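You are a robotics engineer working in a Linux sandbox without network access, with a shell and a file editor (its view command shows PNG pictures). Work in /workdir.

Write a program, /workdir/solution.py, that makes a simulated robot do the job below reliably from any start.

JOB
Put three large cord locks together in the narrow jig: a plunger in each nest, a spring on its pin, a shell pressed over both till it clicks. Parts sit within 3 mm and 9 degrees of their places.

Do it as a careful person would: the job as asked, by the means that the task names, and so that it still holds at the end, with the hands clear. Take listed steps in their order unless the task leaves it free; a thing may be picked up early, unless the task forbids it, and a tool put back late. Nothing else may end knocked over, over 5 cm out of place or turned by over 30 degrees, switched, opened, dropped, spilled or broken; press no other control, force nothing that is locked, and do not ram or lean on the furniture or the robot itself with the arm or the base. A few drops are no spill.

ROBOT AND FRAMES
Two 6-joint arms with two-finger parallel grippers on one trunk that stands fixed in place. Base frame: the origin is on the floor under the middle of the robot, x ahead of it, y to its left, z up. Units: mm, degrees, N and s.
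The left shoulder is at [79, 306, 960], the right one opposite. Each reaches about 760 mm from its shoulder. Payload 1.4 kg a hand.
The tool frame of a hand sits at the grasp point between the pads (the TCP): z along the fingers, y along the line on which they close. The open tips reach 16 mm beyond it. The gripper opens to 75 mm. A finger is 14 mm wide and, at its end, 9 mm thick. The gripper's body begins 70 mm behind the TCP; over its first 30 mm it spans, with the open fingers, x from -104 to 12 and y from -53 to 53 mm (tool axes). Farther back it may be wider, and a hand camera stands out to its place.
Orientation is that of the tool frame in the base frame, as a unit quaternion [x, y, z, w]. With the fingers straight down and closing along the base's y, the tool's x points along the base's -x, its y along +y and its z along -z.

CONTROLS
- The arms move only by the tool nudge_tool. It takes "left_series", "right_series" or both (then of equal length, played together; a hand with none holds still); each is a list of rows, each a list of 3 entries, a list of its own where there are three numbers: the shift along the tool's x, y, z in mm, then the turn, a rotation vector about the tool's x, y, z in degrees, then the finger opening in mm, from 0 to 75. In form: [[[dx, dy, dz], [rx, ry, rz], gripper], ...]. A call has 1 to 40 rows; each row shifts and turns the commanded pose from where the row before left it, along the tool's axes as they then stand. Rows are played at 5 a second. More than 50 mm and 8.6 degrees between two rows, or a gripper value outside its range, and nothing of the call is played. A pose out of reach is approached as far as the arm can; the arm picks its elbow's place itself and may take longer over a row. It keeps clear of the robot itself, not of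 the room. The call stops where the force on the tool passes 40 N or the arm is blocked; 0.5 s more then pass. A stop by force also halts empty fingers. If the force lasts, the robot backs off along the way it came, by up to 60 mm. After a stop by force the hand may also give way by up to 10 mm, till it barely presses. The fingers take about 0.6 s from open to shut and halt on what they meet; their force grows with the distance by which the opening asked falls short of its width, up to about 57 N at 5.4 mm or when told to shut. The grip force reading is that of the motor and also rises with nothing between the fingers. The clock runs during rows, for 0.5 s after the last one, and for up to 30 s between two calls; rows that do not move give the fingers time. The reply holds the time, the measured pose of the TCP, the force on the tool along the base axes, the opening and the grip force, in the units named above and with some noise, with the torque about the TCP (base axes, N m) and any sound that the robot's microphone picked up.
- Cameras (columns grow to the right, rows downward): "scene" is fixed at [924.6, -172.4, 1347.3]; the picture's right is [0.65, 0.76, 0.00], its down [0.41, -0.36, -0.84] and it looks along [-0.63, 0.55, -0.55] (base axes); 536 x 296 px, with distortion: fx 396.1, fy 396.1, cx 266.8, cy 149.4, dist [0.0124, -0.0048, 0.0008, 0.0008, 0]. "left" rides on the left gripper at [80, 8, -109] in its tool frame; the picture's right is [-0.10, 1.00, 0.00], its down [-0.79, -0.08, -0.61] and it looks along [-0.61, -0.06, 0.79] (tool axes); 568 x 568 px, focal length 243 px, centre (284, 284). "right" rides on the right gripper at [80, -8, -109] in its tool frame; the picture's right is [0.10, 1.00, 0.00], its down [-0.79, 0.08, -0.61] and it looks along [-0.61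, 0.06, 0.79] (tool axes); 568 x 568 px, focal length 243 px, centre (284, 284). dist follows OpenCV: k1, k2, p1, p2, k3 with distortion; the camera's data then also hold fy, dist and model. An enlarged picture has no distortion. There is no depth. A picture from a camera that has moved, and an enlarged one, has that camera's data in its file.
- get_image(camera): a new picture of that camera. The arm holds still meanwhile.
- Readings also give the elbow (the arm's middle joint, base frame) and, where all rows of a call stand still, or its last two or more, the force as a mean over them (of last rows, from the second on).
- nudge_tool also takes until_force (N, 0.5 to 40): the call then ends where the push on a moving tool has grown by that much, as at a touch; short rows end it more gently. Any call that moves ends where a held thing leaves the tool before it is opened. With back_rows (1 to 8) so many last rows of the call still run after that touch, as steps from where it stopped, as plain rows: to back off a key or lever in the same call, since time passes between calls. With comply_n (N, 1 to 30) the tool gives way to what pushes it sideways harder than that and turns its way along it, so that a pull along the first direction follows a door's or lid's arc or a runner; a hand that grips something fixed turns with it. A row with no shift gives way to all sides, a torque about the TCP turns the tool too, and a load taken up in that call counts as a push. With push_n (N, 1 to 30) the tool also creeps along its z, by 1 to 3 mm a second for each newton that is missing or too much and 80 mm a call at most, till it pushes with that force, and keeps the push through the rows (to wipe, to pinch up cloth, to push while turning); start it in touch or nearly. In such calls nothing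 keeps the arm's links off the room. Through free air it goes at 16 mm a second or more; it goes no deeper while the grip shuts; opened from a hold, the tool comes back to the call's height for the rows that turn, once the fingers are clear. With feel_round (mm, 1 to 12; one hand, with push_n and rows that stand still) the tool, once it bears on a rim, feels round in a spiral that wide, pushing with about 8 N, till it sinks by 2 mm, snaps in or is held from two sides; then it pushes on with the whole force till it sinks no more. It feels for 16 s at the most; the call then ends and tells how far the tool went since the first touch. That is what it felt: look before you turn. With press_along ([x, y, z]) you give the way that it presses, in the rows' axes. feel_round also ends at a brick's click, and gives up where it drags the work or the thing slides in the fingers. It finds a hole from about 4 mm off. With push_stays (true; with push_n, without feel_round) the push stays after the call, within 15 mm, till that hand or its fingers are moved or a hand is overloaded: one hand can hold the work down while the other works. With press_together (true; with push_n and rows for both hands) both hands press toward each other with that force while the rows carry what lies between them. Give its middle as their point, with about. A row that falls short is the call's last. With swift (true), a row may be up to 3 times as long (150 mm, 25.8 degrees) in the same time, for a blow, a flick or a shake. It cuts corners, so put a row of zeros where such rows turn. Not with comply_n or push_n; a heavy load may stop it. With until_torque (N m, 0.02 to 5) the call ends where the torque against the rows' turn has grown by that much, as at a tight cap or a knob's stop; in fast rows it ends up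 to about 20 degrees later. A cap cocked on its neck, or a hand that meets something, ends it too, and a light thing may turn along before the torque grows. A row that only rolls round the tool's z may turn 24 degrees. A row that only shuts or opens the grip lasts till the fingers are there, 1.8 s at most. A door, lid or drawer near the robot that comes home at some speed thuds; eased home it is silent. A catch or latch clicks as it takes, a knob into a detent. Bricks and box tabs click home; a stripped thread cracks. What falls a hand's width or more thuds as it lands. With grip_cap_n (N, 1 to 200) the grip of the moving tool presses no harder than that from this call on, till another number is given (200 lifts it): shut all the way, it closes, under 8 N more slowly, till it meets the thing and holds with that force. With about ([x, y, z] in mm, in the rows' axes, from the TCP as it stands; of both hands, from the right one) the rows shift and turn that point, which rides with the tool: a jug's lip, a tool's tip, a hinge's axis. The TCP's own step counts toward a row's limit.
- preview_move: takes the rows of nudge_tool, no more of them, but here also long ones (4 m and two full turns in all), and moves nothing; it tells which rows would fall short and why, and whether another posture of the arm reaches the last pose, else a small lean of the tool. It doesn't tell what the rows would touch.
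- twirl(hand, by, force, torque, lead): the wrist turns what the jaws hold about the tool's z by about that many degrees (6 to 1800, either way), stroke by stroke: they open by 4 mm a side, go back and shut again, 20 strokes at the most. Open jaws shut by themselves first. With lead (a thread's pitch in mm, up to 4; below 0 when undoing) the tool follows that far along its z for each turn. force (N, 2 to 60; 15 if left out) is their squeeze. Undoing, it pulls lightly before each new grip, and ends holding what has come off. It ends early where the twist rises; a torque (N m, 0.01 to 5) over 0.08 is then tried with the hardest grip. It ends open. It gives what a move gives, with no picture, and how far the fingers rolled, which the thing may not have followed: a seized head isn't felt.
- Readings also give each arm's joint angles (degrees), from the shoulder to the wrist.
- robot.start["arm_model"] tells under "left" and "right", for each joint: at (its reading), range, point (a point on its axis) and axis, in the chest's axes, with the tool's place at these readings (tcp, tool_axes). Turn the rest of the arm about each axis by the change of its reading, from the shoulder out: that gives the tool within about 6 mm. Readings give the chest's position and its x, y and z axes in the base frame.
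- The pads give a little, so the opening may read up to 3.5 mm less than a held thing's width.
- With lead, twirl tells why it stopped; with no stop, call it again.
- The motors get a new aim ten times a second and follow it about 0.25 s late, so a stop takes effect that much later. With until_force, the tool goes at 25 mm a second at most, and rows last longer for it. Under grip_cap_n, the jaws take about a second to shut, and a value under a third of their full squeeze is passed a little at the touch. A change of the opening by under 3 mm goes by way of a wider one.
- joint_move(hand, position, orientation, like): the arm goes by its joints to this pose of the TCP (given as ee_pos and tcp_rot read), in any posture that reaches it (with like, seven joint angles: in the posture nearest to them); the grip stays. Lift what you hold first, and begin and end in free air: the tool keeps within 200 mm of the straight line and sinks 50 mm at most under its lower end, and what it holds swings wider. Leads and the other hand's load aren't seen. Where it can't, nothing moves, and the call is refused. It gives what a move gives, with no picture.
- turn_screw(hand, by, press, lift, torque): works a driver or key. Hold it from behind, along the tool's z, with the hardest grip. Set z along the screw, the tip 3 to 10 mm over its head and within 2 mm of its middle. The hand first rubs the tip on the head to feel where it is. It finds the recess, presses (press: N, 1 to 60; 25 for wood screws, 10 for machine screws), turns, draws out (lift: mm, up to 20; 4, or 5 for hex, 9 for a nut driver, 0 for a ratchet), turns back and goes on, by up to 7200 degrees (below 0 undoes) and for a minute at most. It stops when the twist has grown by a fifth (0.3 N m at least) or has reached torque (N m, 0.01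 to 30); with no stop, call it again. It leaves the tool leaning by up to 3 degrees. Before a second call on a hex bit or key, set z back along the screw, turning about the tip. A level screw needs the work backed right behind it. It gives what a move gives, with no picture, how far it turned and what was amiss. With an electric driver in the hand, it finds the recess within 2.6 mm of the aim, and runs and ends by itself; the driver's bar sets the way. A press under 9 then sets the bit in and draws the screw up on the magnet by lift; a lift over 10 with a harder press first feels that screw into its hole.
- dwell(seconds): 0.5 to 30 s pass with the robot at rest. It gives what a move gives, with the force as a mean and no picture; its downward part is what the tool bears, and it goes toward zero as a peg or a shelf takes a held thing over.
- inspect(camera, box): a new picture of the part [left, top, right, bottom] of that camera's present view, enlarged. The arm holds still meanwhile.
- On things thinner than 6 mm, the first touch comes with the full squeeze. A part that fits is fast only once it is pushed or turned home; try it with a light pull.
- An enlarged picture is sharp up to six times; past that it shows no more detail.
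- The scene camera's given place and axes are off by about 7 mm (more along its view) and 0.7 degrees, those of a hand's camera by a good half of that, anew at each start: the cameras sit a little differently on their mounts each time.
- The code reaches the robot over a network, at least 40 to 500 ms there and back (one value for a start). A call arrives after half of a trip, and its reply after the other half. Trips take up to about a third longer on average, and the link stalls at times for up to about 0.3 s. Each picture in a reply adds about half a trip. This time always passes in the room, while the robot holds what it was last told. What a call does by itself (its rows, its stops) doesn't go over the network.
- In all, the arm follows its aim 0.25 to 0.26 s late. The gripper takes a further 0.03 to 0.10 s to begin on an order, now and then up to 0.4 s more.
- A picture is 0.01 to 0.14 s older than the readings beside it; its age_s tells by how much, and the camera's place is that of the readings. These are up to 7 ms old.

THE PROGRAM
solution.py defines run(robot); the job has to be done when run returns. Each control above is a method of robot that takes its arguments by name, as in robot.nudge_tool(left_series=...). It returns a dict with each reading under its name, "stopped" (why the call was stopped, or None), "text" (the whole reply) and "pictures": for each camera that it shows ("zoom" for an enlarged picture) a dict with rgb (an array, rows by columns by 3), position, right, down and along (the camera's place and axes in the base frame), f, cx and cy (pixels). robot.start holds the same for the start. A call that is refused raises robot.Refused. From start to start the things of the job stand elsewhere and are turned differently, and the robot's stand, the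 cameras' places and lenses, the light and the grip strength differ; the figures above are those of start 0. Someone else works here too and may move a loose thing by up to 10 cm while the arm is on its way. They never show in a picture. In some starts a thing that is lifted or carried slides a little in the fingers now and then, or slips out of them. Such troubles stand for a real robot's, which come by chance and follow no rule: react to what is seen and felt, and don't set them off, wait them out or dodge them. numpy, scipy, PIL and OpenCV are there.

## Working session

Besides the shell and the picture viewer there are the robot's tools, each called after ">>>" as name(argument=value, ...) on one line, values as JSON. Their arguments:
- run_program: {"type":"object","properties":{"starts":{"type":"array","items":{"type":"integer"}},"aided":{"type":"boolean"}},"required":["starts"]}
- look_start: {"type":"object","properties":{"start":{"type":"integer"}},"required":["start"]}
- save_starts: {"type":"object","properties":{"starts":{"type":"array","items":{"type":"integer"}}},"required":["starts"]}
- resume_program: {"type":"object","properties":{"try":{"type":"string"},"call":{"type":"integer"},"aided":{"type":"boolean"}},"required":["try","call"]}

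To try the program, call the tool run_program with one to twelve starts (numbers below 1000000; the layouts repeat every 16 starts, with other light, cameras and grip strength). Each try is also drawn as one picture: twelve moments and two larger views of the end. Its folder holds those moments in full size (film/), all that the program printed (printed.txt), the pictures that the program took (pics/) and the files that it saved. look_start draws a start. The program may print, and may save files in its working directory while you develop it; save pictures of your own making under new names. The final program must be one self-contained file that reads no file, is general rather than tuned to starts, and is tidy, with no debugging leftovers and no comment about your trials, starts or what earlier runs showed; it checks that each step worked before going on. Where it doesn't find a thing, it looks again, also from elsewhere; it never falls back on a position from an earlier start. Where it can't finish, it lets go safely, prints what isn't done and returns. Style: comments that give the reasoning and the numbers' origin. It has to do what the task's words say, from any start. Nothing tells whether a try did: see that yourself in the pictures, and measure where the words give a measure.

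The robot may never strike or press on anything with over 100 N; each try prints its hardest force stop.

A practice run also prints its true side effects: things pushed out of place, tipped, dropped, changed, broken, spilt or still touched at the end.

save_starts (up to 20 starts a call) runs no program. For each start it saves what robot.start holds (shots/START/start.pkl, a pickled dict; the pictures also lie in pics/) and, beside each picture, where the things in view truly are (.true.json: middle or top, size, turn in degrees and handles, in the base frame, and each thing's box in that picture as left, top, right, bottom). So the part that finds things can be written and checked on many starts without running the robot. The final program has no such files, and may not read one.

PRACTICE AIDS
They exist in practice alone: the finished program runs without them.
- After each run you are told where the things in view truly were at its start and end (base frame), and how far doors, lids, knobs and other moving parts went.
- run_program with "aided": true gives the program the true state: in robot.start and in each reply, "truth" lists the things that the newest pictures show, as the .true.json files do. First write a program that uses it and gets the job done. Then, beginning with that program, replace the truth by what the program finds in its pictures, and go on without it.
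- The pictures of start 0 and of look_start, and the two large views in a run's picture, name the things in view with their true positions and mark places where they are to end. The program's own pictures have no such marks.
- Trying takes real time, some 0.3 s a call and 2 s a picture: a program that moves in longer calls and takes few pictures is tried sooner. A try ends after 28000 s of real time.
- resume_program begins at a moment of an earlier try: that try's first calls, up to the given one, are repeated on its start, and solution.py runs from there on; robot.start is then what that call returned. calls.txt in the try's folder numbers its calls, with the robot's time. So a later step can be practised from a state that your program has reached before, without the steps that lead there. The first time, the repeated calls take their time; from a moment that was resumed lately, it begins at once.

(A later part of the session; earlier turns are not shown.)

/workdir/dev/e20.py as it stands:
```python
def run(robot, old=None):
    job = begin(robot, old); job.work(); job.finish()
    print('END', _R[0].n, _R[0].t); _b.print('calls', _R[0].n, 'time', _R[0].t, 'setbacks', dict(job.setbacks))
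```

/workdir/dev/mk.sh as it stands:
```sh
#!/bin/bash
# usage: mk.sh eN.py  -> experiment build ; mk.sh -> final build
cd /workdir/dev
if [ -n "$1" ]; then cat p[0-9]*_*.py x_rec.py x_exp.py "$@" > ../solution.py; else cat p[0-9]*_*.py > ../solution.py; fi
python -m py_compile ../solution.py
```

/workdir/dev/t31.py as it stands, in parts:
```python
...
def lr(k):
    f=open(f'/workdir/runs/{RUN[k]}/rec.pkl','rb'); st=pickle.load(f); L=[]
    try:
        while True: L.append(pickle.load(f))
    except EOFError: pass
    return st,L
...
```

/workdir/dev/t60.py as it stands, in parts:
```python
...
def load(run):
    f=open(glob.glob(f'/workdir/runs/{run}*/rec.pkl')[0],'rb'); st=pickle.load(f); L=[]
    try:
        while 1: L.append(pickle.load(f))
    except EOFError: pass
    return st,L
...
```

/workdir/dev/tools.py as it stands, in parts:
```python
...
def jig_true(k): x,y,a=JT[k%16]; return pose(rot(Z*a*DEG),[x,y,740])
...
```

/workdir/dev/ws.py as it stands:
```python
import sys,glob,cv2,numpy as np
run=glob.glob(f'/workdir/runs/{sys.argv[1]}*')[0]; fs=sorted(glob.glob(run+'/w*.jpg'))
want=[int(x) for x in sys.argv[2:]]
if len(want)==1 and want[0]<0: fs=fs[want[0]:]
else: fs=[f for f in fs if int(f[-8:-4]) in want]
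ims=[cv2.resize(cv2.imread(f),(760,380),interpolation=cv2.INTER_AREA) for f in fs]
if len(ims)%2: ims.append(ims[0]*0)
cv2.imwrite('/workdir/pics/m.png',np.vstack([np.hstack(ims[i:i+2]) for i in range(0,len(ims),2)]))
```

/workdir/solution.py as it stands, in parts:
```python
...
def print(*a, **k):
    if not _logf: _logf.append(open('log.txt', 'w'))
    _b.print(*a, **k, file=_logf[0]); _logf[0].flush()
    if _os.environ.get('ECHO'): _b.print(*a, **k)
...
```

```bash
cd /workdir/dev; python - <<'E'
from t31 import *
pickle.dump({k:(lr(k)[0],jig_true(k)) for k in range(16)},open('worlds.pkl','wb'))
E
./mk.sh e20.py
export OMP_NUM_THREADS=1; (timeout 500 python t36.py 0 1 2 3 4 5 6 7 > o0.txt 2>&1 &) ; timeout 500 python t36.py 8 9 10 11 12 13 14 15 > o8.txt 2>&1; sleep 20; cat o0.txt o8.txt
```

```text
0: l0p0h0l1l2p1p2h1h2 [2s] pl0:ly 21/21 c2 | sp0:lx 18/18 c0 | sh0:ly 24/24 c1 | pl1:lx 39/39 c8 [19s] | pl2:lx 9/9 c9 [17s] | sp1:ly 18/18 c0 | sp2:lx 18/18 c0 | sh1:ly 27/27 c3 | sh2:lx 21/21 c8 | 
1: l0p0h0l1l2p1p2h1h2 [1s] pl0:ly 33/33 c0 | sp0:ly 18/18 c0 | sh0:ly 24/24 c1 | pl1:ly 33/33 c2 | pl2:ly 36/36 c2 | sp1:lx 24/24 c0 | sp2R:lx 43/42 c29 [15s] | sh1:ly 30/30 c1 | sh2:ly 36/36 c6 | 
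2: l0p0h0l1l2p1p2h1h2 [2s] pl0:ly 36/36 c0 | sp0:ly 18/18 c0 | sh0:ly 21/21 c1 | pl1:ly 18/18 c2 | pl2:lx 36/36 c6 | sp1:lx 30/30 c0 | NO PLAN spring 2 last 0.0 | sh1:ly 30/30 c1 | sh2:ly 36/36 c2 | 
3: l0p0h0l1l2p1p2h1h2 [1s] pl0:rx 33/33 c5 | sp0:lx 18/18 c0 | sh0:ly 24/24 c1 | pl1:rx 33/33 c6 | pl2*:ry 51/39 c11 [26s] | pl2:ly 36/36 c1 | sp1:ly 24/24 c0 | sp2:rx 42/42 c1 | sh1:ly 24/24 c3 | sh2:rx 39/39 c6 | 
4: l0p0h0l1l2p1p2h1h2 [1s] pl0:ly 27/27 c2 | sp0:lx 27/27 c0 | sh0:ly 27/27 c3 | pl1*:rx 39/39 c10 [21s] | pl1:ly 39/39 c1 | NO PLAN plunger 2 last inf | sp1:ly 42/42 c1 | sp2:lx 51/51 c6 | sh1:ly 51/51 c4 | sh2:rx 51/51 c11 | 
5: l2p2h2l1p1h1l0p0h0 [1s] NO PLAN plunger 2 last inf | sp2:lx 51/51 c3 | sh2*:ry 45/45 c12 [13s] | sh2:ly 54/54 c7 | pl1:ly 51/51 c2 | sp1:ly 39/39 c3 | sh1*:ly 18/18 c6 [13s] | sh1:ly 42/42 c2 | pl0R:ly 27/27 c22 [19s] | NO PLAN spring 0 last 0.0 | sh0:lx 42/42 c7 | 
6: l2p2h2l1p1h1l0p0h0 [1s] pl2:ly 51/51 c4 | sp2:ly 48/48 c1 | sh2:rx 39/39 c6 | pl1:ly 33/33 c2 | sp1:ly 33/33 c0 | sh1*:ry 33/33 c8 [14s] | sh1:ly 33/33 c1 | pl0*:ry 30/30 c6 [21s] | pl0:ly 18/18 c0 | sp0:ly 18/18 c2 | sh0*R:lx 18/18 c22 [19s] | sh0*R:lx 18/18 c20 [22s] | sh0*R:lx 18/18 c20 [21s] | sh0*R:lx 18/18 c20 [21s] | sh0*R:lx 18/18 c20 [19s] | LOOP | 
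8: l0p0h0l1l2p1p2h1h2 [2s] pl0:ly 21/21 c0 | sp0:lx 18/18 c0 | sh0:ly 27/27 c1 | pl1:ly 18/18 c2 | pl2:rx 39/39 c6 | sp1:ly 18/18 c0 | sp2:ly 27/27 c1 | sh1:ly 33/33 c1 | sh2:rx 42/42 c8 | 
9: l0p0h0l1l2p1p2h1h2 [1s] pl0:ly 21/21 c0 | sp0:ly 18/18 c0 | sh0:ly 30/30 c4 | pl1:ly 27/27 c2 | pl2*:rz 48/42 c23 [21s] | pl2:ly 51/39 c5 | sp1:lx 27/27 c0 | sp2:ly 39/39 c1 | sh1:lx 39/39 c6 | sh2*R:lz 45/45 c28 [17s] | sh2*R:lx 12/12 c21 [19s] | sh2*R:lx 12/12 c21 [20s] | sh2*R:lx 12/12 c21 [20s] | sh2*R:lx 12/12 c21 [18s] | LOOP | 
10: l2p2h2l1p1h1l0p0h0 [1s] pl2:ly 48/48 c4 | sp2:lx 48/48 c2 | sh2:rx 42/42 c6 | pl1:ly 33/33 c1 | sp1:lx 42/42 c1 | sh1:rx 33/33 c6 | pl0:rx 30/30 c7 | sp0:rx 42/42 c3 | sh0*R:lz 9/9 c20 [20s] | sh0*R:lz 18/18 c20 [19s] | sh0*R:lx 36/36 c20 [23s] | sh0*R:lx 30/30 c20 [21s] | sh0*R:lx 30/30 c20 [19s] | LOOP | 
11: l0p0h0l1l2p1p2h1h2 [2s] pl0:ly 27/27 c4 | sp0:ly 9/9 c1 | sh0:ly 30/30 c4 | pl1:ly 24/24 c4 | pl2:lx 18/18 c5 | sp1:ly 18/18 c2 | sp2:lx 15/15 c2 | sh1:ly 33/33 c6 | sh2*R:lz 27/27 c25 [17s] | sh2*R:lz 18/18 c22 [17s] | sh2*R:lz 18/18 c22 [22s] | sh2*R:lz 18/18 c22 [18s] | sh2*R:lz 18/18 c22 [21s] | LOOP | 
12: l0p0h0l1l2p1p2h1h2 [1s] pl0:lx 27/27 c5 | sp0:ly 30/30 c0 | sh0:lx 27/27 c5 | pl1:lx 33/33 c7 | pl2*R:ly 51/51 c22 [22s] | pl2:lx 42/42 c6 | sp1:lx 36/36 c0 | sp2:lx 42/42 c1 | sh1:lx 33/33 c8 | sh2*R:lx 27/27 c25 [19s] | sh2*R:lx 27/27 c23 [18s] | sh2*R:lx 27/27 c23 [18s] | sh2*R:lx 27/27 c23 [19s] | sh2*R:lx 27/27 c23 [20s] | LOOP | 
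13: l0p0h0l1l2p1p2h1h2 [2s] pl0:ly 18/18 c0 | sp0:ly 18/18 c0 | sh0:ly 33/33 c1 | pl1:ly 6/6 c4 | pl2:lx 9/9 c9 [21s] | sp1:lx 21/21 c0 | sp2:ly 33/33 c4 | sh1:ly 24/24 c3 | sh2:lx 24/24 c5 | 
```

>>> run_program(starts=[0,8], aided=true)

```text
start 0: the program did not end by itself; ended at 2153 s after 1308 calls; force stops 0; side effects: none; picture: runs/022_start0/film.png
truly, at the start (base frame, mm): large lock plunger middle [222.0, 362.0, 752.0], turned -124.0 degrees; large lock plunger middle [480.0, 336.0, 761.0], turned -63.0 degrees; large lock plunger middle [681.0, 369.0, 752.0], turned 119.0 degrees; large lock shell middle [612.0, 408.0, 754.0], turned -77.0 degrees; large lock shell middle [380.0, 417.0, 754.0], turned 70.0 degrees; large lock shell middle [412.0, 207.0, 754.0], turned 105.0 degrees; lock parts board middle [462.0, 328.0, 756.0], turned 0.0 degrees; leaflet middle [455.0, 608.0, 873.0], turned -2.0 degrees; buckle socket half middle [113.0, 328.0, 746.0], turned 2.0 degrees; buckle prong half middle [115.0, 234.0, 746.0], turned -8.0 degrees
truly, at the end (base frame, mm): large lock plunger middle [462.0, 465.0, 770.0], turned 180.0 degrees; large lock shell middle [530.0, 465.0, 779.0], turned 0.0 degrees; large lock shell middle [456.0, 195.0, 746.0], turned -68.0 degrees; large lock shell middle [394.0, 465.0, 779.0], turned -179.0 degrees; lock parts board middle [462.0, 328.0, 756.0], turned 0.0 degrees; buckle prong half middle [115.0, 234.0, 746.0], turned -8.0 degrees; leaflet middle [455.0, 608.0, 873.0], turned -2.0 degrees
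truly, parts that move: first sideboard drawer slides from 0 (shut) to 300 (open) mm: 0 at the start, 0 to 0 on the way, 0 at the end; first sideboard door turns from 0 (shut) to 88 (open) degrees: 0 at the start, 0 to 0 on the way, 0 at the end
[93] Setback: the spring has slid in the fingers
[131] Setback: the shell has slid in the fingers
[177] Setback: the plunger is not where it should be
[278] Setback: the spring has slid in the fingers
[322] Setback: the spring is not on its pin
[389] Setback: the spring has slid in the fingers
[400] Setback: the spring has slid in the fingers
[476] Setback: the left arm was stopped: stopped in row 15 (left hand): the held thing left the tool; the commanded pose is now the measured one
[512] Setback: the shell is not where it should be
[771] Setback: the left arm was stopped: stopped in row 11 (left hand): the held thing left the tool; the commanded pose is now the measured one
[1067] Setback: the left arm was stopped: stopped in row 13 (left hand): the held thing left the tool; the commanded pose is now the measured one

start 8: the program ran to its end; ended at 1956 s after 1417 calls; force stops 0; side effects: none; picture: runs/022_start8/film.png
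truly, at the start (base frame, mm): large lock plunger middle [542.0, 24.0, 761.0], turned -58.0 degrees; large lock spring middle [316.0, 4.0, 748.0], turned -157.0 degrees; large lock plunger middle [621.0, -148.0, 752.0], turned -105.0 degrees; large lock plunger middle [395.0, 184.0, 752.0], turned 48.0 degrees; large lock shell middle [354.0, 122.0, 754.0], turned 153.0 degrees; large lock shell middle [618.0, -66.0, 754.0], turned -66.0 degrees; large lock shell middle [409.0, -73.0, 754.0], turned 113.0 degrees; buckle socket half middle [206.0, 258.0, 746.0], turned -43.0 degrees; buckle prong half middle [140.0, 191.0, 746.0], turned -53.0 degrees; lock parts board middle [473.0, 12.0, 756.0], turned -49.0 degrees; leaflet middle [679.0, 263.0, 873.0], turned -31.0 degrees
truly, at the end (base frame, mm): large lock plunger middle [597.0, 60.0, 770.0], turned -45.0 degrees; large lock spring middle [598.0, 60.0, 781.0], turned -56.0 degrees; large lock shell middle [501.0, 156.0, 779.0], turned 136.0 degrees; large lock shell middle [597.0, 60.0, 779.0], turned -45.0 degrees; large lock shell middle [549.0, 108.0, 779.0], turned 135.0 degrees; leaflet middle [342.0, 590.0, 873.0], turned -45.0 degrees; buckle socket half middle [141.0, 324.0, 746.0], turned -37.0 degrees; buckle socket half middle [206.0, 258.0, 746.0], turned -43.0 degrees; lock parts board middle [473.0, 12.0, 756.0], turned -49.0 degrees; buckle prong half middle [140.0, 191.0, 746.0], turned -53.0 degrees
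truly, parts that move: first sideboard drawer slides from 0 (shut) to 300 (open) mm: 0 at the start, 0 to 0 on the way, 0 at the end; first sideboard door turns from 0 (shut) to 88 (open) degrees: 0 at the start, 0 to 0 on the way, 0 at the end
[111] Setback: the spring has slid in the fingers
[155] Setback: the hand did not get to its place
[232] Setback: the spring has slid in the fingers
[258] Setback: the spring has slid in the fingers
[305] Setback: the spring has slid in the fingers
[337] Setback: the spring has slid in the fingers
[510] Setback: the spring has slid in the fingers
[521] Setback: the spring has slid in the fingers
[540] Setback: the left arm did not get there
[542] Setback: the left arm did not get there
[544] Setback: the left arm did not get there
[546] Setback: the left arm did not get there
[548] Setback: the left arm did not get there
[550] Setback: the left arm did not get there
[644] Setback: the hand did not get to its place
[707] Setback: the hand did not get to its place
[793] Setback: the plunger is not where it should be
[884] Setback: the spring is not where it should be
[1051] Setback: the plunger is not where it should be
[1208] Setback: the hand did not get to its place
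[1238] Setback: the spring is not on its pin
[1334] Setback: the hand did not get to its place
[1417] All three cord locks are put together.
calls 1417 time 1955.5 setbacks {0: 7, 1: 7, 2: 8}
```

```bash
cd /workdir/runs/022_start0; tail -5 printed.txt; tail -3 calls.txt; tail -12 log.txt | cut -c1-200; ls | grep -v "^[wn]0\|^[wn]1"; du -sh . ../022_start8; df -h /workdir | tail -1; free -m
```

```text
[400] Setback: the spring has slid in the fingers
[476] Setback: the left arm was stopped: stopped in row 15 (left hand): the held thing left the tool; the commanded pose is now the measured one
[512] Setback: the shell is not where it should be
[771] Setback: the left arm was stopped: stopped in row 11 (left hand): the held thing left the tool; the commanded pose is now the measured one
[1067] Setback: the left arm was stopped: stopped in row 13 (left hand): the held thing left the tool; the commanded pose is now the measured one
1306 2136.5 s inspect
1307 2136.6 s inspect
1308 2153.1 s nudge_tool
  target t=2119 final False [  -5.  -270.     6.5] up [0. 1. 0.] tilt 25 cpu 2
   fix 1295 left 0.91
    obs 1297 jigo- brdo- fngs85 shs96 sho86
    obs 1300 jigo- brdo- fngs79 shs99 sho91
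   at 5.0 miss [-0.7 -0.3 -0.9  0.6 -0.1  0.4] F [-2.6  1.   2.8] 
   sink 1301 3.6 [-2.9  1.7  2.8] None
   grip 1302 35.7 35.6 
    obs 1307 jigo- brdo- fngs86
    obs 1307 sho99 shs100 | sh [-0.9  0.6  0.2] [ 0.7 -0.1  4.6]
  confirm 1307 shell [  -5.5 -271.4    6.6] up [-0.  1. -0.] doubt 0.0 nest None home False moved [-0.5 -0.4 -0.9]
FETCH shell 1 t=2136 call 1307
  grasp left cost 20.4 (seat 1.2) [  -5.5 -271.4    6.6] axis [-1.  0.  0.] tilt 39 rough True cpu 9
calls.txt
film
film.png
log.txt
pics
printed.txt
rec.pkl
solution.py
868M	.
942M	../022_start8
/dev/vda        252G  5.3G   76G   7% /
               total        used        free      shared  buff/cache   available
Mem:            3987         327        3568          13         315        3659
Swap:              0           0           0
```

```bash
cd /workdir/dev; cat > lg.sh <<'E'
#!/bin/bash
# usage: lg.sh 019_start0 [width] -> compact log
cat /workdir/runs/$1*/log.txt | sed 's/np.float64//g; s/np.True_/T/g; s/np.False_/F/g; s/\[ */[/g; s/  */ /g; s/-0\. /0 /g; s/-0\.\]/0]/g; s/\([0-9]\)\. /\1 /g; s/\([0-9]\)\.\]/\1]/g; s/ \]/]/g' | cut -c1-${2:-170}
E
./lg.sh 022_start0 | head -150
```

```text
 grip 1 14 14.1 
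 grip 4 14 14.4 
survey 11 [454 463 740] board [0.7 -138.6 0] leaflet [-8.4 145.5 0] cpu 15
order ['pl0', 'sp0', 'sh0', 'pl1', 'pl2', 'sp1', 'sp2', 'sh1', 'sh2'] cpu 2
review t=10
 note 27 cpu 42 unsure set()
 found shell [-50.5 -259.2 14] up [0.1 0 1] doubt 0.0 nest None home False
 found shell [151.8 -57.5 14] up [0.1 0 1] doubt 0.0 nest None home False
 found shell [-82.1 -48.8 14] up [-0.1 0 1] doubt 0.0 nest None home False
 found plunger [-240.4 -104.5 11.4] up [0 0 1] doubt 0.0 nest None home False
 found plunger [220.3 -95.9 11.4] up [0 0 1] doubt 0.0 nest None home False
 found plunger [18.4 -129.4 20.4] up [0 0 1] doubt 0.0 nest None home False
 found spring [52.1 -284.4 8.4] up [0 0 1] doubt 0.0 nest None home False
 found spring [-8.3 -237.3 8.4] up [0 0 1] doubt 0.0 nest None home False
 found spring [-29.8 -57.3 8.4] up [0 0 1] doubt 0.0 nest None home False
FETCH plunger 0 t=10 call 27
 grasp left cost 1.8 (seat 0.0) [18.4 -129.4 20.4] axis [0 -1 0] tilt 21 rough False cpu 0
 fix 29 left 0.96
 fix 31 left 0.95
 obs 35 jigo- brdo94 fngs74
 obs 35 plo94 pls91 | pl [-0.3 0.3 0.4] [-0.2 0.2 -2.8]
 confirm 35 plunger [18.6 -130.2 20.8] up [0 0 1] doubt 0.0 nest None home False moved [0.2 -0.8 0.4]
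 grasp left cost 1.5 (seat 0.0) [18.6 -130.2 20.8] axis [0 -1 0] tilt 21 rough False cpu 0
 obs 38 jigo- brdo93 fngs80 pls91 plo94
 at 16.9 miss [-1.4 2.3 -0.5 -0.3 0.3 0] F [-0.4 -0.3 3] 
 obs 41 jigo- brdo92 fngs79 pls93 plo92
 at 16.9 miss [-1.6 0.2 0.2 -0.3 0.2 0.2] F [-1.4 0.1 2.6] 
 obs 44 jigo- brdo91 fngs82 pls93 plo92
 at 0.0 miss [-0.2 -0.3 0.7 -0.1 0.3 -0.3] F [-1.5 -0.1 2.2] 
 grip 45 3.2 5.8 
 obs 48 jigo- brdo92 fngs91 pls98 plo87
 target t=86 final True [-68.5 0 28.8] up [0 0 1] tilt 21 cpu 0
 fix 50 left 0.92
 obs 52 jigo89 fngs80 pls100 plo90
 obs 55 jigo90 fngs56 pls100 plo93
 at 10.0 miss [0.3 0.5 -0.4 -0.1 0.1 0.3] F [-0.9 0.3 2.7] 
 obs 58 jigo87 fngs60 pls97 plo95
 at 1.0 miss [-0.4 0.2 0.4 0 0 0.3] F [0 0.2 3] 
 grip 59 14.8 14.6 
 obs 62 jigo90 fngs92
 seek shell 0.39 [1.7 1.1 -5.7 -0.8 -7.5 -0.2] cpu 1.3
 seek plunger 0.97 [0 0.1 -4 -0.6 0.2 0.4] cpu 1.2
 obs 62 jigo90 fngs92 plo98 pls94
 spring? False [0 0 0 0 0 0 0]
 examine 62 0 [('plunger', True, False, '[0 0.1 0]')]
FETCH spring 0 t=103 call 62
 grasp left cost 0.0 (seat 0.0) [-29.8 -57.3 8.4] axis [0.2 1 0] tilt 18 rough False cpu 1
 fix 64 left 0.92
 obs 68 jigo76 brdo96 fngs0
 obs 68 spo100 sps100
 confirm 68 spring [-30.4 -57.2 8.1] up [0 0 1] doubt 0.0 nest None home False moved [-0.6 0.1 -0.3]
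 grasp left cost 0.0 (seat 0.0) [-30.4 -57.2 8.1] axis [1 0.2 0] tilt 18 rough False cpu 0
 fix 70 left 0.93
 obs 73 jigo94 brdo87 fngs0 sps99 spo97
 at 11.4 miss [-1.3 -0.7 -0.1 -0.6 -0.4 0] F [-0.8 -0.1 3.8] 
 obs 76 jigo91 brdo85 fngs0 sps99 spo97
 at 0.0 miss [-0.2 -1 -0.1 -0.1 -0.6 -0.4] F [-3.7 -1.9 1.6] 
 grip 77 2.0 4.2 
 obs 80 jigo99 brdo85 fngs0 sps97 spo0 | sp [-0.8 -0.1 -0.9] [0.2 -0.3 -0.1]
 seek spring 0.87 [0.7 -0.1 -0.2 0.1 -6.9 0] cpu 0.8
 obs 80 jigo99 brdo85 fngs0 sps90 spo88
 target t=132 final True [-68.5 0.2 40.5] up [0 0 1] tilt 12 cpu 0
 fix 82 left 0.95
 obs 84 jigo88 fngs80 pls100 plo95 sps100 spo87 | sp [-0.1 0.1 -0.7] [-0.1 4.4 0.1]
 obs 87 jigo89 fngs92 pls99 plo85 sps89 spo90
 at 12.3 miss [-0.4 -0.4 -1.8 -0.2 -0.5 0] F [-0.1 -0.3 3.2] 
 obs 90 jigo89 fngs88 pls98 plo84 sps98 spo95 | sp [0.3 0.1 -0.2] [-0.2 2.2 0.1]
 at 12.3 miss [-0.8 -0.3 -0.8 1.6 0.8 -0.1] F [-0.4 0.2 3.2] 
 obs 93 jigo90 fngs79 pls99 plo80 sps97 spo80
Setback: the spring has slid in the fingers
 fix 95 left 0.94
 obs 97 jigo92 fngs79 sps100 spo100 | sp [0.3 0 -0.6] [0 -4.6 0]
 target t=156 final True [-68.6 0.3 40.5] up [0 0 1] tilt 15 cpu 0
 fix 99 left 0.94
 obs 101 jigo91 fngs86 pls100 plo91 sps99 spo83 | sp [-0.8 0 0.6] [0 4.2 0]
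 obs 104 jigo90 fngs87 pls97 plo87 sps99 spo97
 at 12.3 miss [0.5 0 -0.3 -0.2 -0.2 -0.2] F [-1.4 -0.4 2] 
 obs 107 jigo89 fngs88 pls100 plo89 sps91 spo93
 at 4.5 miss [-0.3 -0.1 0.2 -1 -0.7 -0.4] F [-1.9 -1.2 2] 
 grip 108 13.2 13.0 
 obs 111 jigo89 fngs84
 seek shell 0.26 [7.2 -0.1 -3.6 -1.4 11.2 2] cpu 1.2
 seek plunger 0.88 [-0.4 -0.3 -4.1 -0.4 -0.1 0] cpu 1.1
 obs 111 jigo89 fngs84 plo89 pls99
 spring? True [0.99 1 1 0.1 0.09 0.07 0.01]
 examine 111 0 [('plunger', True, False, '[-0.4 -0.4 -0.1]'), ('spring', True, False, '[-0.4 -0.2 -0.1]')]
FETCH shell 0 t=176 call 111
 grasp left cost 1.2 (seat 1.2) [-50.5 -259.2 14] axis [0 -1 0] tilt 21 rough False cpu 0
 fix 113 left 0.94
 obs 117 jigo- brdo- fngs83
 obs 117 sho100 shs98 | sh [0.2 0 0.5] [7.4 2.5 -2.9]
 confirm 117 shell [-50.2 -259.3 14.5] up [0.1 0 1] doubt 0.0 nest None home False moved [0.2 0 0.5]
 grasp left cost 1.2 (seat 1.2) [-50.2 -259.3 14.5] axis [0 -1 0] tilt 19 rough False cpu 0
 obs 120 jigo- brdo- fngs85 shs98 sho99
 at 22.8 miss [1.2 1.6 -0.5 -0.4 -0.7 -0.7] F [-0.2 0.6 1.6] 
 obs 123 jigo- brdo- fngs92 shs98 sho83
 at 0.0 miss [0.5 0.5 0.1 0 0.1 -0.6] F [-0.1 0.8 2.1] 
 grip 124 7.0 11.8 
 obs 127 jigo- brdo- fngs96 shs100 sho94
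 target t=199 final True [-68.9 -0.3 38.3] up [0 0 1] tilt 27 cpu 0
 fix 129 left 0.92
 obs 131 jigo85 fngs92 pls96 plo96 shs100 sho99 | sh [1.7 0 3.9] [-0.1 0.8 0.2]
Setback: the shell has slid in the fingers
 fix 133 left 0.92
 obs 135 jigo97 fngs99 shs100 sho99
 target t=208 final True [-68.8 -0.1 38.4] up [0 0 1] tilt 28 cpu 0
 fix 137 left 0.92
 obs 139 jigo90 fngs94 pls99 plo95 shs100 sho99
 spring? True [0.99 1 1 0 0 0 0.01]
 obs 142 jigo91 fngs94 pls99 plo96 shs98 sho99
 spring? None [0.01 0.01 0.02 0.01 0 0.01 0]
 at 27.4 miss [0.7 -1 -0.2 -0.1 -0.5 -0.3] F [0.1 -0.5 2.3] 
 obs 145 jigo90 fngs96 pls99 plo96 shs99 sho98
 spring? None [0 0 0 0 0 0.01 0]
 at 27.4 miss [-1.2 -0.7 -1.5 -0.4 0.1 -0.1] F [1.6 0.1 1.7] 
 obs 148 jigo91 fngs94 pls99 plo95 shs98 sho99
 spring? None [0 0 0 0 0 0.02 0]
 at 27.4 miss [-0.8 -0.4 -0.2 -0.3 -0.3 -0.1] F [-0.2 -0.3 2.8] 
 obs 151 jigo90 fngs94 pls97 plo96 shs99 sho96
 at 18.4 miss [-0.1 -0.2 1 -0.4 -0.1 0] F [-0.7 0.6 1.8] 
 obs 154 jigo91 fngs90 pls99 plo99 shs98 sho98
 at 11.5 miss [0.4 -0.3 -0.2 -0.4 -0.2 0] F [-0.6 0.1 2.1] 
 obs 157 jigo90 fngs0 pls100 plo100 shs98 sho99
 at 4.0 miss [-0.2 -0.2 0.1 -0.4 -0.7 -0.1] F [0.2 -0.2 2.9] 
 grip 158 0 11.8 
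 sink 159 1.7 [0 0.3 3.1] None
 bear 160 10 [-2.4 -1.6 3.4] snap
 bear 161 0 [-3.9 -3 -0.3] None
 grip 162 20.8 20.8 
 obs 165 jigo91 fngs91
 seek shell 1.0 [0.2 0.5 -3.9 -1.2 0.1 0.7] cpu 0.7
 obs 165 jigo91 fngs91 sho100 shs99
 examine 165 0 [('shell', True, True, '[0.2 0.5 0.1]'), ('plunger', True, False, '[-0.4 0.1 0]'), ('spring', True, False, '[-0.4 -0.2 -0.1]')]
FETCH plunger 1 t=248 call 165
 grasp left cost 8.2 (seat 0.0) [220.3 -95.9 11.4] axis [1 0 0] tilt 42 rough False cpu 16
 fix 167 left 0.0
 obs 171 jigo- brdo- fngs71 | tool [1.4 -0.6 -1.6] [0 0.2 0]
 obs 171 plo0 pls94 | pl [-8.8 -4 0] [0 0 -1]
 confirm 171 plunger [219.8 -96 11.4] up [0 0 1] doubt 0.0 nest None home False moved [-0.6 0 0]
 grasp left cost 8.2 (seat 0.0) [219.8 -96 11.4] axis [1 0 0] tilt 42 rough False cpu 0
 obs 174 jigo- brdo- fngs82 pls89 plo0
 at 20.4 miss [-0.9 2.5 1.6 -0.1 -0.3 -0.3] F [0.8 0.3 2.4] 
 obs 177 jigo- brdo- fngs81 pls- plo0 | tool [0.2 -1.8 -1.1] [-0.1 0.1 -0.1]
Setback: the plunger is not where it should be
FETCH plunger 1 t=284 call 178
 grasp left cost 8.6 (seat 0.0) [-240.4 -104.5 11.4] axis [1 0 0] tilt 9 rough False cpu 17
 fix 180 left 0.94
 obs 184 jigo- brdo- fngs-
 obs 184 plo91 pls100 | pl [0.8 -0.7 -0.3] [0 0.2 -3.9]
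 confirm 184 plunger [-241.1 -104 11.1] up [0 0 1] doubt 0.0 nest None home False moved [-0.7 0.5 -0.3]
```

```bash
cd /workdir/dev; dmesg 2>/dev/null | tail -5; python - <<'E'
import pickle
f=open('/workdir/runs/022_start0/rec.pkl','rb'); pickle.load(f); n=0
try:
    while 1: x=pickle.load(f); n+=1
except Exception as e: print(repr(e))
print(n,x[0],x[2].get('time'),x[2]['text'][:300])
E
ls -la --time-style=full-iso ../runs/022_start0/{log.txt,rec.pkl,film.png,solution.py} ../runs/022_start8/{log.txt,rec.pkl,film.png,solution.py}; du -sh ../runs/022_start0/pics; ./lg.sh 022_start0 | sed -n '150,420p' | grep -v "^ obs\|^ at\|^ seek\|^ fix"
```

```text
EOFError('Ran out of input')
1307 inspect None 6.00 times; it has an f, cx and cy of its own
-rw-r--r-- 1 agent agent   1284109 1970-01-01 00:00:00.000000000 +0000 ../runs/022_start0/film.png
-rw-r--r-- 1 agent agent     57815 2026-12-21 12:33:19.618638510 +0000 ../runs/022_start0/log.txt
-rw-r--r-- 1 agent agent 617902133 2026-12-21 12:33:08.506638127 +0000 ../runs/022_start0/rec.pkl
-rw-r--r-- 1 agent agent    129991 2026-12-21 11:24:32.411249548 +0000 ../runs/022_start0/solution.py
-rw-r--r-- 1 agent agent   1198589 1970-01-01 00:00:00.000000000 +0000 ../runs/022_start8/film.png
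-rw-r--r-- 1 agent agent     65251 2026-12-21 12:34:01.386639950 +0000 ../runs/022_start8/log.txt
-rw-r--r-- 1 agent agent 678510664 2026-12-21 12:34:01.372161766 +0000 ../runs/022_start8/rec.pkl
-rw-r--r-- 1 agent agent    129991 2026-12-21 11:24:32.015091259 +0000 ../runs/022_start8/solution.py
235M	../runs/022_start0/pics
 confirm 184 plunger [-241.1 -104 11.1] up [0 0 1] doubt 0.0 nest None home False moved [-0.7 0.5 -0.3]
 grasp left cost 8.6 (seat 0.0) [-241.1 -104 11.1] axis [1 0 0] tilt 12 rough False cpu 0
 grip 191 27.7 29.9 
 target t=318 final True [0 0 28.8] up [0 0 1] tilt 12 cpu 0
 grip 211 38.9 38.9 
 spring? True [0.92 0.92 0.92 0.02 0.01 0.07 0.12]
 examine 214 1 [('plunger', True, False, '[-0.3 -0.2 0.1]'), ('spring', True, False, '[-0.2 0.5 0.1]')]
FETCH plunger 2 t=340 call 214
 grasp left cost 12.4 (seat 0.1) [219.8 -95.9 11.4] axis [1 0 0] tilt 42 rough False cpu 15
 confirm 220 plunger [219.7 -95.7 11.3] up [0 0 1] doubt 0.0 nest None home False moved [-0.1 0.2 -0.1]
 grasp left cost 12.4 (seat 0.1) [219.7 -95.7 11.3] axis [1 0 0] tilt 42 rough False cpu 0
 grip 227 27.7 30.0 
 target t=379 final True [68.5 0 28.8] up [0 0 1] tilt 42 cpu 0
 grip 244 39.0 38.9 
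 spring? False [0 0 0 0 0 0 0]
 examine 247 2 [('plunger', True, False, '[-0.1 -0.2 0.2]')]
FETCH spring 2 t=404 call 247
 grasp left cost 0.0 (seat 0.0) [-8.3 -237.3 8.4] axis [0.9 0.3 0] tilt 18 rough False cpu 0
 confirm 253 spring [-8.7 -237.1 8.5] up [0 0 1] doubt 0.0 nest None home False moved [-0.4 0.1 0.1]
 grasp left cost 0.0 (seat 0.0) [-8.7 -237.1 8.5] axis [0.6 0.8 0] tilt 18 rough False cpu 0
 grip 265 2.0 4.2 
 target t=433 final True [68.4 -0.1 40.7] up [0 0 1] tilt 15 cpu 0
Setback: the spring has slid in the fingers
 target t=450 final True [68 0.4 40.6] up [0 0 1] tilt 17 cpu 0
 grip 296 13.2 13.2 
 spring? True [0.99 1 0.99 0 0 0.13 0.14]
 examine 299 2 [('plunger', True, False, '[0.2 -0.5 0.2]'), ('spring', True, False, '[0.2 0.1 0.1]')]
FETCH shell 1 t=471 call 299
 grasp left cost 3.6 (seat 1.5) [-82.1 -48.8 14] axis [0 1 0] tilt 29 rough False cpu 0
 confirm 305 shell [-82.2 -49.2 13.9] up [-0.1 0 1] doubt 0.0 nest None home False moved [-0.1 -0.3 -0.1]
 grasp left cost 3.6 (seat 1.5) [-82.2 -49.2 13.9] axis [0 1 0] tilt 28 rough False cpu 0
 grip 315 7.0 11.6 
 target t=497 final True [-0.3 0.4 38.5] up [0 -0.1 1] tilt 37 cpu 0
 spring? False [0.01 0 0 0 0 0.01 0]
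Setback: the spring is not on its pin
 target t=507 final False [-200 -255 14] up [0 0 1] tilt 37 cpu 7
 sink 334 6.1 [-0.5 0.6 6.9] None
 grip 335 20.6 20.6 
 confirm 340 shell [-201.1 -253.7 14.3] up [-0.1 0 1] doubt 0.0 nest None home False moved [-0.5 1.4 0.2]
 spring? False [0.02 0.01 0.01 0.27 0.26 0.16 0.22]
 examine 344 1 [('plunger', True, False, '[-0.2 0 0.2]')]
review t=539
 note 361 cpu 20 unsure set()
FETCH spring 1 t=546 call 361
 grasp left cost 0.0 (seat 0.0) [52.1 -284.4 8.4] axis [0.8 0.6 0] tilt 21 rough False cpu 0
 confirm 367 spring [52.4 -284.2 8.7] up [0 0 1] doubt 0.0 nest None home False moved [0.3 0.1 0.3]
 grasp left cost 0.0 (seat 0.0) [52.4 -284.2 8.7] axis [0.9 0.5 0] tilt 18 rough False cpu 0
 grip 376 2.0 4.4 
 target t=590 final True [-0.1 -0.1 40.7] up [0 0 1] tilt 13 cpu 0
Setback: the spring has slid in the fingers
 target t=607 final True [-0.4 0.3 40.5] up [0 0 1] tilt 11 cpu 0
Setback: the spring has slid in the fingers
 target t=620 final False [-5 -270 8.4] up [0 0 1] tilt 19 cpu 9
 sink 412 4.3 [-0.4 0.7 5.9] None
 grip 413 13.0 12.9 
 confirm 418 spring [-4.9 -268.6 8.5] up [0 0 1] doubt 0.0 nest None home False moved [0 -0.1 -0.9]
FETCH spring 1 t=645 call 418
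 grasp left cost 0.0 (seat 0.0) [-4.9 -268.6 8.5] axis [0.3 0.9 0] tilt 18 rough False cpu 0
 confirm 424 spring [-5 -268.6 8.6] up [0 0 1] doubt 0.0 nest None home False moved [0 0 0.1]
 grasp left cost 0.0 (seat 0.0) [-5 -268.6 8.6] axis [0.2 1 0] tilt 18 rough False cpu 0
 grip 433 2.0 4.3 
 target t=666 final True [-0.3 0.3 40.6] up [0 0 1] tilt 15 cpu 0
 grip 453 13.3 13.2 
 spring? True [0.98 0.99 1 0.11 0.11 0.06 0.06]
 examine 456 1 [('plunger', True, False, '[-0.6 0.1 -0.1]'), ('spring', True, False, '[-0.6 0.2 -0.1]')]
FETCH shell 1 t=693 call 456
 grasp left cost 1.4 (seat 1.2) [-201.1 -253.7 14.3] axis [0 -1 0] tilt 32 rough False cpu 0
 confirm 462 shell [-201 -253.6 14.3] up [-0.1 0 1] doubt 0.0 nest None home False moved [0.1 0.1 0]
 grasp left cost 1.4 (seat 1.2) [-201 -253.6 14.3] axis [0 -1 0] tilt 32 rough False cpu 0
 grip 472 7.0 11.6 
 target t=717 final True [-0.6 0.2 38.3] up [0 0 1] tilt 27 cpu 0
Setback: the left arm was stopped: stopped in row 15 (left hand): the held thing left the tool; the commanded pose is now the measured one
review t=723
 note 494 cpu 25 unsure set()
 found shell [-75 -118 23] up [0.1 0 -1] doubt 0.0 nest None home False
FETCH shell 2 t=727 call 494
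 grasp left cost 8.3 (seat 1.5) [151.8 -57.5 14] axis [1 0 0] tilt 27 rough False cpu 0
 confirm 500 shell [151.3 -57 13.8] up [0.1 0 1] doubt 0.0 nest None home False moved [-0.6 0.4 -0.2]
 grasp left cost 8.3 (seat 1.5) [151.3 -57 13.8] axis [1 0 0] tilt 25 rough False cpu 0
Setback: the shell is not where it should be
FETCH shell 2 t=781 call 513
 grasp left cost 12.3 (seat 1.5) [151.4 -57.3 13.9] axis [1 0 0] tilt 25 rough False cpu 9
 confirm 519 shell [151.3 -57.1 13.9] up [0.1 0 1] doubt 0.0 nest None home False moved [-0.1 0.2 0]
 grasp left cost 12.3 (seat 1.5) [151.3 -57.1 13.9] axis [1 0 0] tilt 25 rough False cpu 0
 grip 526 35.7 40.2 
 target t=808 final True [68.7 0 38.5] up [0 0 1] tilt 22 cpu 0
 spring? True [0.99 1 0.99 0.54 0.52 0.43 0.44]
 spring? True [0.79 0.78 0.73 0.05 0.06 0.12 0.11]
```

```bash
cd /workdir/dev; ./lg.sh 022_start0 | awk '/FETCH shell 2 t=727/{p=1} p' | head -48;  ./lg.sh 022_start0 | awk '/FETCH shell 2 t=781/{p=1} p' | grep -v "^ obs\|^ at\|^ seek\|^ fix\|^ grip\|^ sink" | cut -c1-130 | sed -n '8,75p'
```

```text
FETCH shell 2 t=727 call 494
 grasp left cost 8.3 (seat 1.5) [151.8 -57.5 14] axis [1 0 0] tilt 27 rough False cpu 0
 fix 496 left 0.95
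 obs 500 jigo86 brdo95 fngs74 | tool [1.3 0.2 -1.1] [0.4 0.4 0.3]
 obs 500 sho95 shs96 | sh [-0.6 0.4 -0.2] [6.7 0.7 7.7]
 confirm 500 shell [151.3 -57 13.8] up [0.1 0 1] doubt 0.0 nest None home False moved [-0.6 0.4 -0.2]
 grasp left cost 8.3 (seat 1.5) [151.3 -57 13.8] axis [1 0 0] tilt 25 rough False cpu 0
 obs 503 jigo70 brdo- fngs0 shs94 sho95 | tool [-0.7 1.5 0.5] [0 0 0.1]
 at 29.0 miss [-1.8 3.8 -1.8 0 -0.3 -0.9] F [0.1 0.1 2.3] 
 obs 506 jigo88 brdo- fngs67 shs94 sho97
 at 29.0 miss [-0.6 2.7 -1.1 0 0.1 -0.7] F [-6.1 -0.6 2] 
 obs 509 jigo87 brdo- fngs81 shs96 sho97
 at 29.0 miss [-0.1 0.9 -0.6 0 0.2 -0.5] F [0.6 0.5 2.2] 
 obs 512 jigo- brdo84 fngs67 shs- sho0
Setback: the shell is not where it should be
FETCH shell 2 t=781 call 513
 grasp left cost 12.3 (seat 1.5) [151.4 -57.3 13.9] axis [1 0 0] tilt 25 rough False cpu 9
 fix 515 left 0.97
 obs 519 jigo85 brdo93 fngs83
 obs 519 sho94 shs95 | sh [0 0.3 -0.2] [6.7 0.7 7.6]
 confirm 519 shell [151.3 -57.1 13.9] up [0.1 0 1] doubt 0.0 nest None home False moved [-0.1 0.2 0]
 grasp left cost 12.3 (seat 1.5) [151.3 -57.1 13.9] axis [1 0 0] tilt 25 rough False cpu 0
 obs 522 jigo81 brdo- fngs87 shs96 sho97
 at 28.9 miss [-1.4 0.1 -1.2 0.4 -0.2 0.3] F [-0.9 -0.7 3.1] 
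 obs 525 jigo- brdo92 fngs76 shs86 sho0
 at 0.0 miss [0.2 1.1 -0.1 0.4 -0.3 0.3] F [0.8 -0.5 3.2] 
 grip 526 35.7 40.2 
 obs 529 jigo- brdo- fngs81 shs100 sho0
 seek shell 0.87 [-1 0 -0.4 -0.3 -1.2 0.1] cpu 1.1
 obs 529 jigo- brdo- fngs81 shs98 sho0
 target t=808 final True [68.7 0 38.5] up [0 0 1] tilt 22 cpu 0
 fix 531 left 0.97
 obs 533 jigo95 fngs77 pls99 plo92 shs100 sho0 | sh [-1 -0.1 -0.2] [0.5 0.3 0.2]
 seek shell 0.84 [0.1 0 1.3 -0.5 -0.5 -0.1] cpu 1.2
 obs 533 jigo95 fngs77 pls99 plo92 shs100 sho0 | sh [-0.4 0.1 -0.9] [0.4 0.4 0.2]
 spring? True [0.99 1 0.99 0.54 0.52 0.43 0.44]
 obs 536 jigo94 fngs69 pls98 plo90 shs100 sho89 | sh [0.4 -0.1 0.8] [-0.4 -0.1 -0.2]
 spring? True [0.79 0.78 0.73 0.05 0.06 0.12 0.11]
 at 27.4 miss [0.2 0.7 -0.6 0.2 -0.1 0.2] F [-6.1 0 2.4] 
 obs 539 jigo94 fngs68 pls97 plo91 shs99 sho92
 spring? None [0.37 0.34 0.31 0.06 0.06 0.02 0.02]
 at 27.4 miss [-1.8 0.5 -2.6 -0.3 0 0.4] F [5.2 1.1 0.2] 
 obs 542 jigo94 fngs73 pls98 plo92 shs100 sho90
 spring? True [0.98 0.99 0.97 0.17 0.15 0.1 0.1]
 at 27.4 miss [-0.8 1 1.7 -0.6 -0.1 0.4] F [-6.7 -0.8 1.5] 
 obs 545 jigo94 fngs72 pls98 plo92 shs100 sho89
 spring? True [0.81 0.8 0.74 0.03 0.03 0.01 0.01]
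 at 27.4 miss [0.1 -0.2 -0.2 -0.8 -0.7 0.3] F [3.3 1 0.8] 
 spring? None [0.37 0.34 0.31 0.06 0.06 0.02 0.02]
 spring? True [0.98 0.99 0.97 0.17 0.15 0.1 0.1]
 spring? True [0.81 0.8 0.74 0.03 0.03 0.01 0.01]
 bear 557 10 [-3.9 -0.1 8] snap
 bear 558 0 [-8 -1.5 0.8] None
 examine 562 2 [('shell', True, True, '[0.3 -0.1 0.1]'), ('plunger', True, False, '[0.2 -0.3 0.1]'), ('spring', True, False, '[0.2
FETCH shell 1 t=856 call 562
 grasp left cost 19.7 (seat 1.2) [-75 -118 23] axis [1 0 0] tilt 16 rough True cpu 13
 confirm 568 shell [-74.6 -118.5 23.3] up [0.1 0 -1] doubt 0.0 nest None home False moved [0.4 -0.5 0.2]
 grasp left cost 19.6 (seat 1.2) [-74.6 -118.5 23.3] axis [1 0 0] tilt 17 rough True cpu 3
 target t=896 final False [-200 -105 14] up [0 0 -1] tilt 15 cpu 2
 confirm 592 shell [-196.6 -104.5 13.8] up [-0.1 0 -1] doubt 0.0 nest None home False moved [1.7 0.2 -1.4]
FETCH shell 1 t=915 call 592
 grasp left cost 18.8 (seat 1.2) [-196.6 -104.5 13.8] axis [1 0 0] tilt 17 rough True cpu 12
 confirm 598 shell [-196.7 -104.7 13.8] up [-0.1 0 -1] doubt 0.0 nest None home False moved [0 -0.2 0]
 grasp left cost 18.8 (seat 1.2) [-196.7 -104.7 13.8] axis [1 0 0] tilt 17 rough True cpu 2
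 target t=951 final False [-200 -210 14] up [0 0 -1] tilt 15 cpu 1
 confirm 625 shell [-198.1 -210 14.1] up [-0.1 0 -1] doubt 0.0 nest None home False moved [0.6 -0.4 0.1]
FETCH shell 1 t=966 call 625
 grasp left cost 18.7 (seat 1.2) [-198.1 -210 14.1] axis [1 0 0] tilt 17 rough True cpu 10
 confirm 631 shell [-197.9 -210 14.3] up [-0.1 0 -1] doubt 0.0 nest None home False moved [0.2 0 0.2]
 grasp left cost 18.7 (seat 1.2) [-197.9 -210 14.3] axis [1 0 0] tilt 17 rough True cpu 2
 target t=997 final False [-200 -105 14] up [0 0 -1] tilt 15 cpu 2
 confirm 655 shell [-200 -105.2 13.8] up [0.1 0 -1] doubt 0.0 nest None home False moved [-1.3 -0.8 0]
FETCH shell 1 t=1013 call 655
 grasp left cost 20.1 (seat 1.2) [-200 -105.2 13.8] axis [1 0 0] tilt 12 rough True cpu 9
 confirm 661 shell [-200.1 -105.1 13.7] up [0.1 0 -1] doubt 0.0 nest None home False moved [-0.2 0.1 0]
 grasp left cost 20.1 (seat 1.2) [-200.1 -105.1 13.7] axis [1 0 0] tilt 12 rough True cpu 2
 target t=1043 final False [-5 -270 14] up [0 0 -1] tilt 9 cpu 2
 confirm 685 shell [-5.3 -271.8 14.1] up [0.1 0 -1] doubt 0.0 nest None home False moved [-1.9 -0.6 -0.4]
FETCH shell 1 t=1062 call 685
 grasp left cost 18.3 (seat 1.2) [-5.3 -271.8 14.1] axis [0 -1 0] tilt 46 rough True cpu 8
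 confirm 691 shell [-5.1 -271.8 14.3] up [0.1 0 -1] doubt 0.0 nest None home False moved [0.2 0 0.2]
 grasp left cost 18.3 (seat 1.2) [-5.1 -271.8 14.3] axis [0 -1 0] tilt 46 rough True cpu 1
 target t=1093 final False [205 -210 14] up [0 0 -1] tilt 39 cpu 1
 confirm 715 shell [206.9 -213 13.9] up [0.1 0 -1] doubt 0.0 nest None home False moved [1.6 -1.9 0.1]
FETCH shell 1 t=1111 call 715
 grasp left cost 17.5 (seat 1.2) [206.9 -213 13.9] axis [0 1 0] tilt 36 rough True cpu 8
 confirm 721 shell [206.9 -213.1 14] up [0.1 0 -1] doubt 0.0 nest None home False moved [0 0 0.1]
 grasp left cost 17.6 (seat 1.2) [206.9 -213.1 14] axis [0 1 0] tilt 41 rough True cpu 1
 target t=1147 final False [-200 -255 14] up [0 0 -1] tilt 47 cpu 3
 confirm 754 shell [-201.5 -257.7 14.2] up [0.1 0 -1] doubt 0.5 nest None home False moved [-1.7 -1.2 -0.3]
FETCH shell 1 t=1169 call 754
 grasp left cost 17.9 (seat 1.2) [-201.5 -257.7 14.2] axis [0 1 0] tilt 32 rough True cpu 10
 confirm 760 shell [-201.1 -257.8 14.3] up [0.1 0 -1] doubt 0.0 nest None home False moved [0.4 -0.1 0.2]
 grasp left cost 17.5 (seat 1.2) [-201.1 -257.8 14.3] axis [0 1 0] tilt 31 rough True cpu 2
 target t=1198 final False [205 -210 14] up [0 0 -1] tilt 41 cpu 2
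Setback: the left arm was stopped: stopped in row 11 (left hand): the held thing left the tool; the commanded pose is now the meas
review t=1205
 note 789 cpu 24 unsure set()
 found shell [-155.5 -263.6 14] up [-0.1 0 -1] doubt 0.0 nest None home False
FETCH shell 1 t=1210 call 789
 grasp left cost 17.3 (seat 1.2) [-155.5 -263.6 14] axis [0 1 0] tilt 28 rough True cpu 13
 confirm 795 shell [-155.2 -263.4 14.1] up [-0.1 0 -1] doubt 0.0 nest None home False moved [0.3 0.2 0.1]
 grasp left cost 17.3 (seat 1.2) [-155.2 -263.4 14.1] axis [0 1 0] tilt 27 rough True cpu 2
 target t=1266 final False [-5 -270 14] up [0 0 -1] tilt 22 cpu 2
 confirm 819 shell [-3.3 -269.2 14.7] up [-0.1 0 -1] doubt 0.0 nest None home False moved [1.8 0.1 -0.1]
FETCH shell 1 t=1286 call 819
 grasp left cost 17.2 (seat 1.2) [-3.3 -269.2 14.7] axis [0 -1 0] tilt 23 rough True cpu 11
 confirm 823 shell [-3.4 -269.3 14.6] up [-0.1 0 -1] doubt 0.0 nest None home False moved [-0.1 -0.1 -0.1]
 grasp left cost 17.2 (seat 1.2) [-3.4 -269.3 14.6] axis [0 -1 0] tilt 23 rough True cpu 2
 target t=1318 final False [-200 -180 14] up [0 0 -1] tilt 28 cpu 2
 confirm 847 shell [-198.5 -182.1 14] up [0.1 0 -1] doubt 0.0 nest None home False moved [-0.6 -1.6 -0.5]
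FETCH shell 1 t=1337 call 847
 grasp left cost 17.2 (seat 1.2) [-198.5 -182.1 14] axis [0 1 0] tilt 26 rough True cpu 15
 confirm 851 shell [-198.5 -182.2 14.1] up [0.1 0 -1] doubt 0.0 nest None home False moved [0.1 -0.1 0.1]
 grasp left cost 17.2 (seat 1.2) [-198.5 -182.2 14.1] axis [0 1 0] tilt 26 rough True cpu 2
 target t=1370 final False [-5 -270 14] up [0 0 -1] tilt 31 cpu 2
```

```bash
cd /workdir/dev; python ws.py 022_start0 90 93 171 177 214 512
```

```text
(no output)
```

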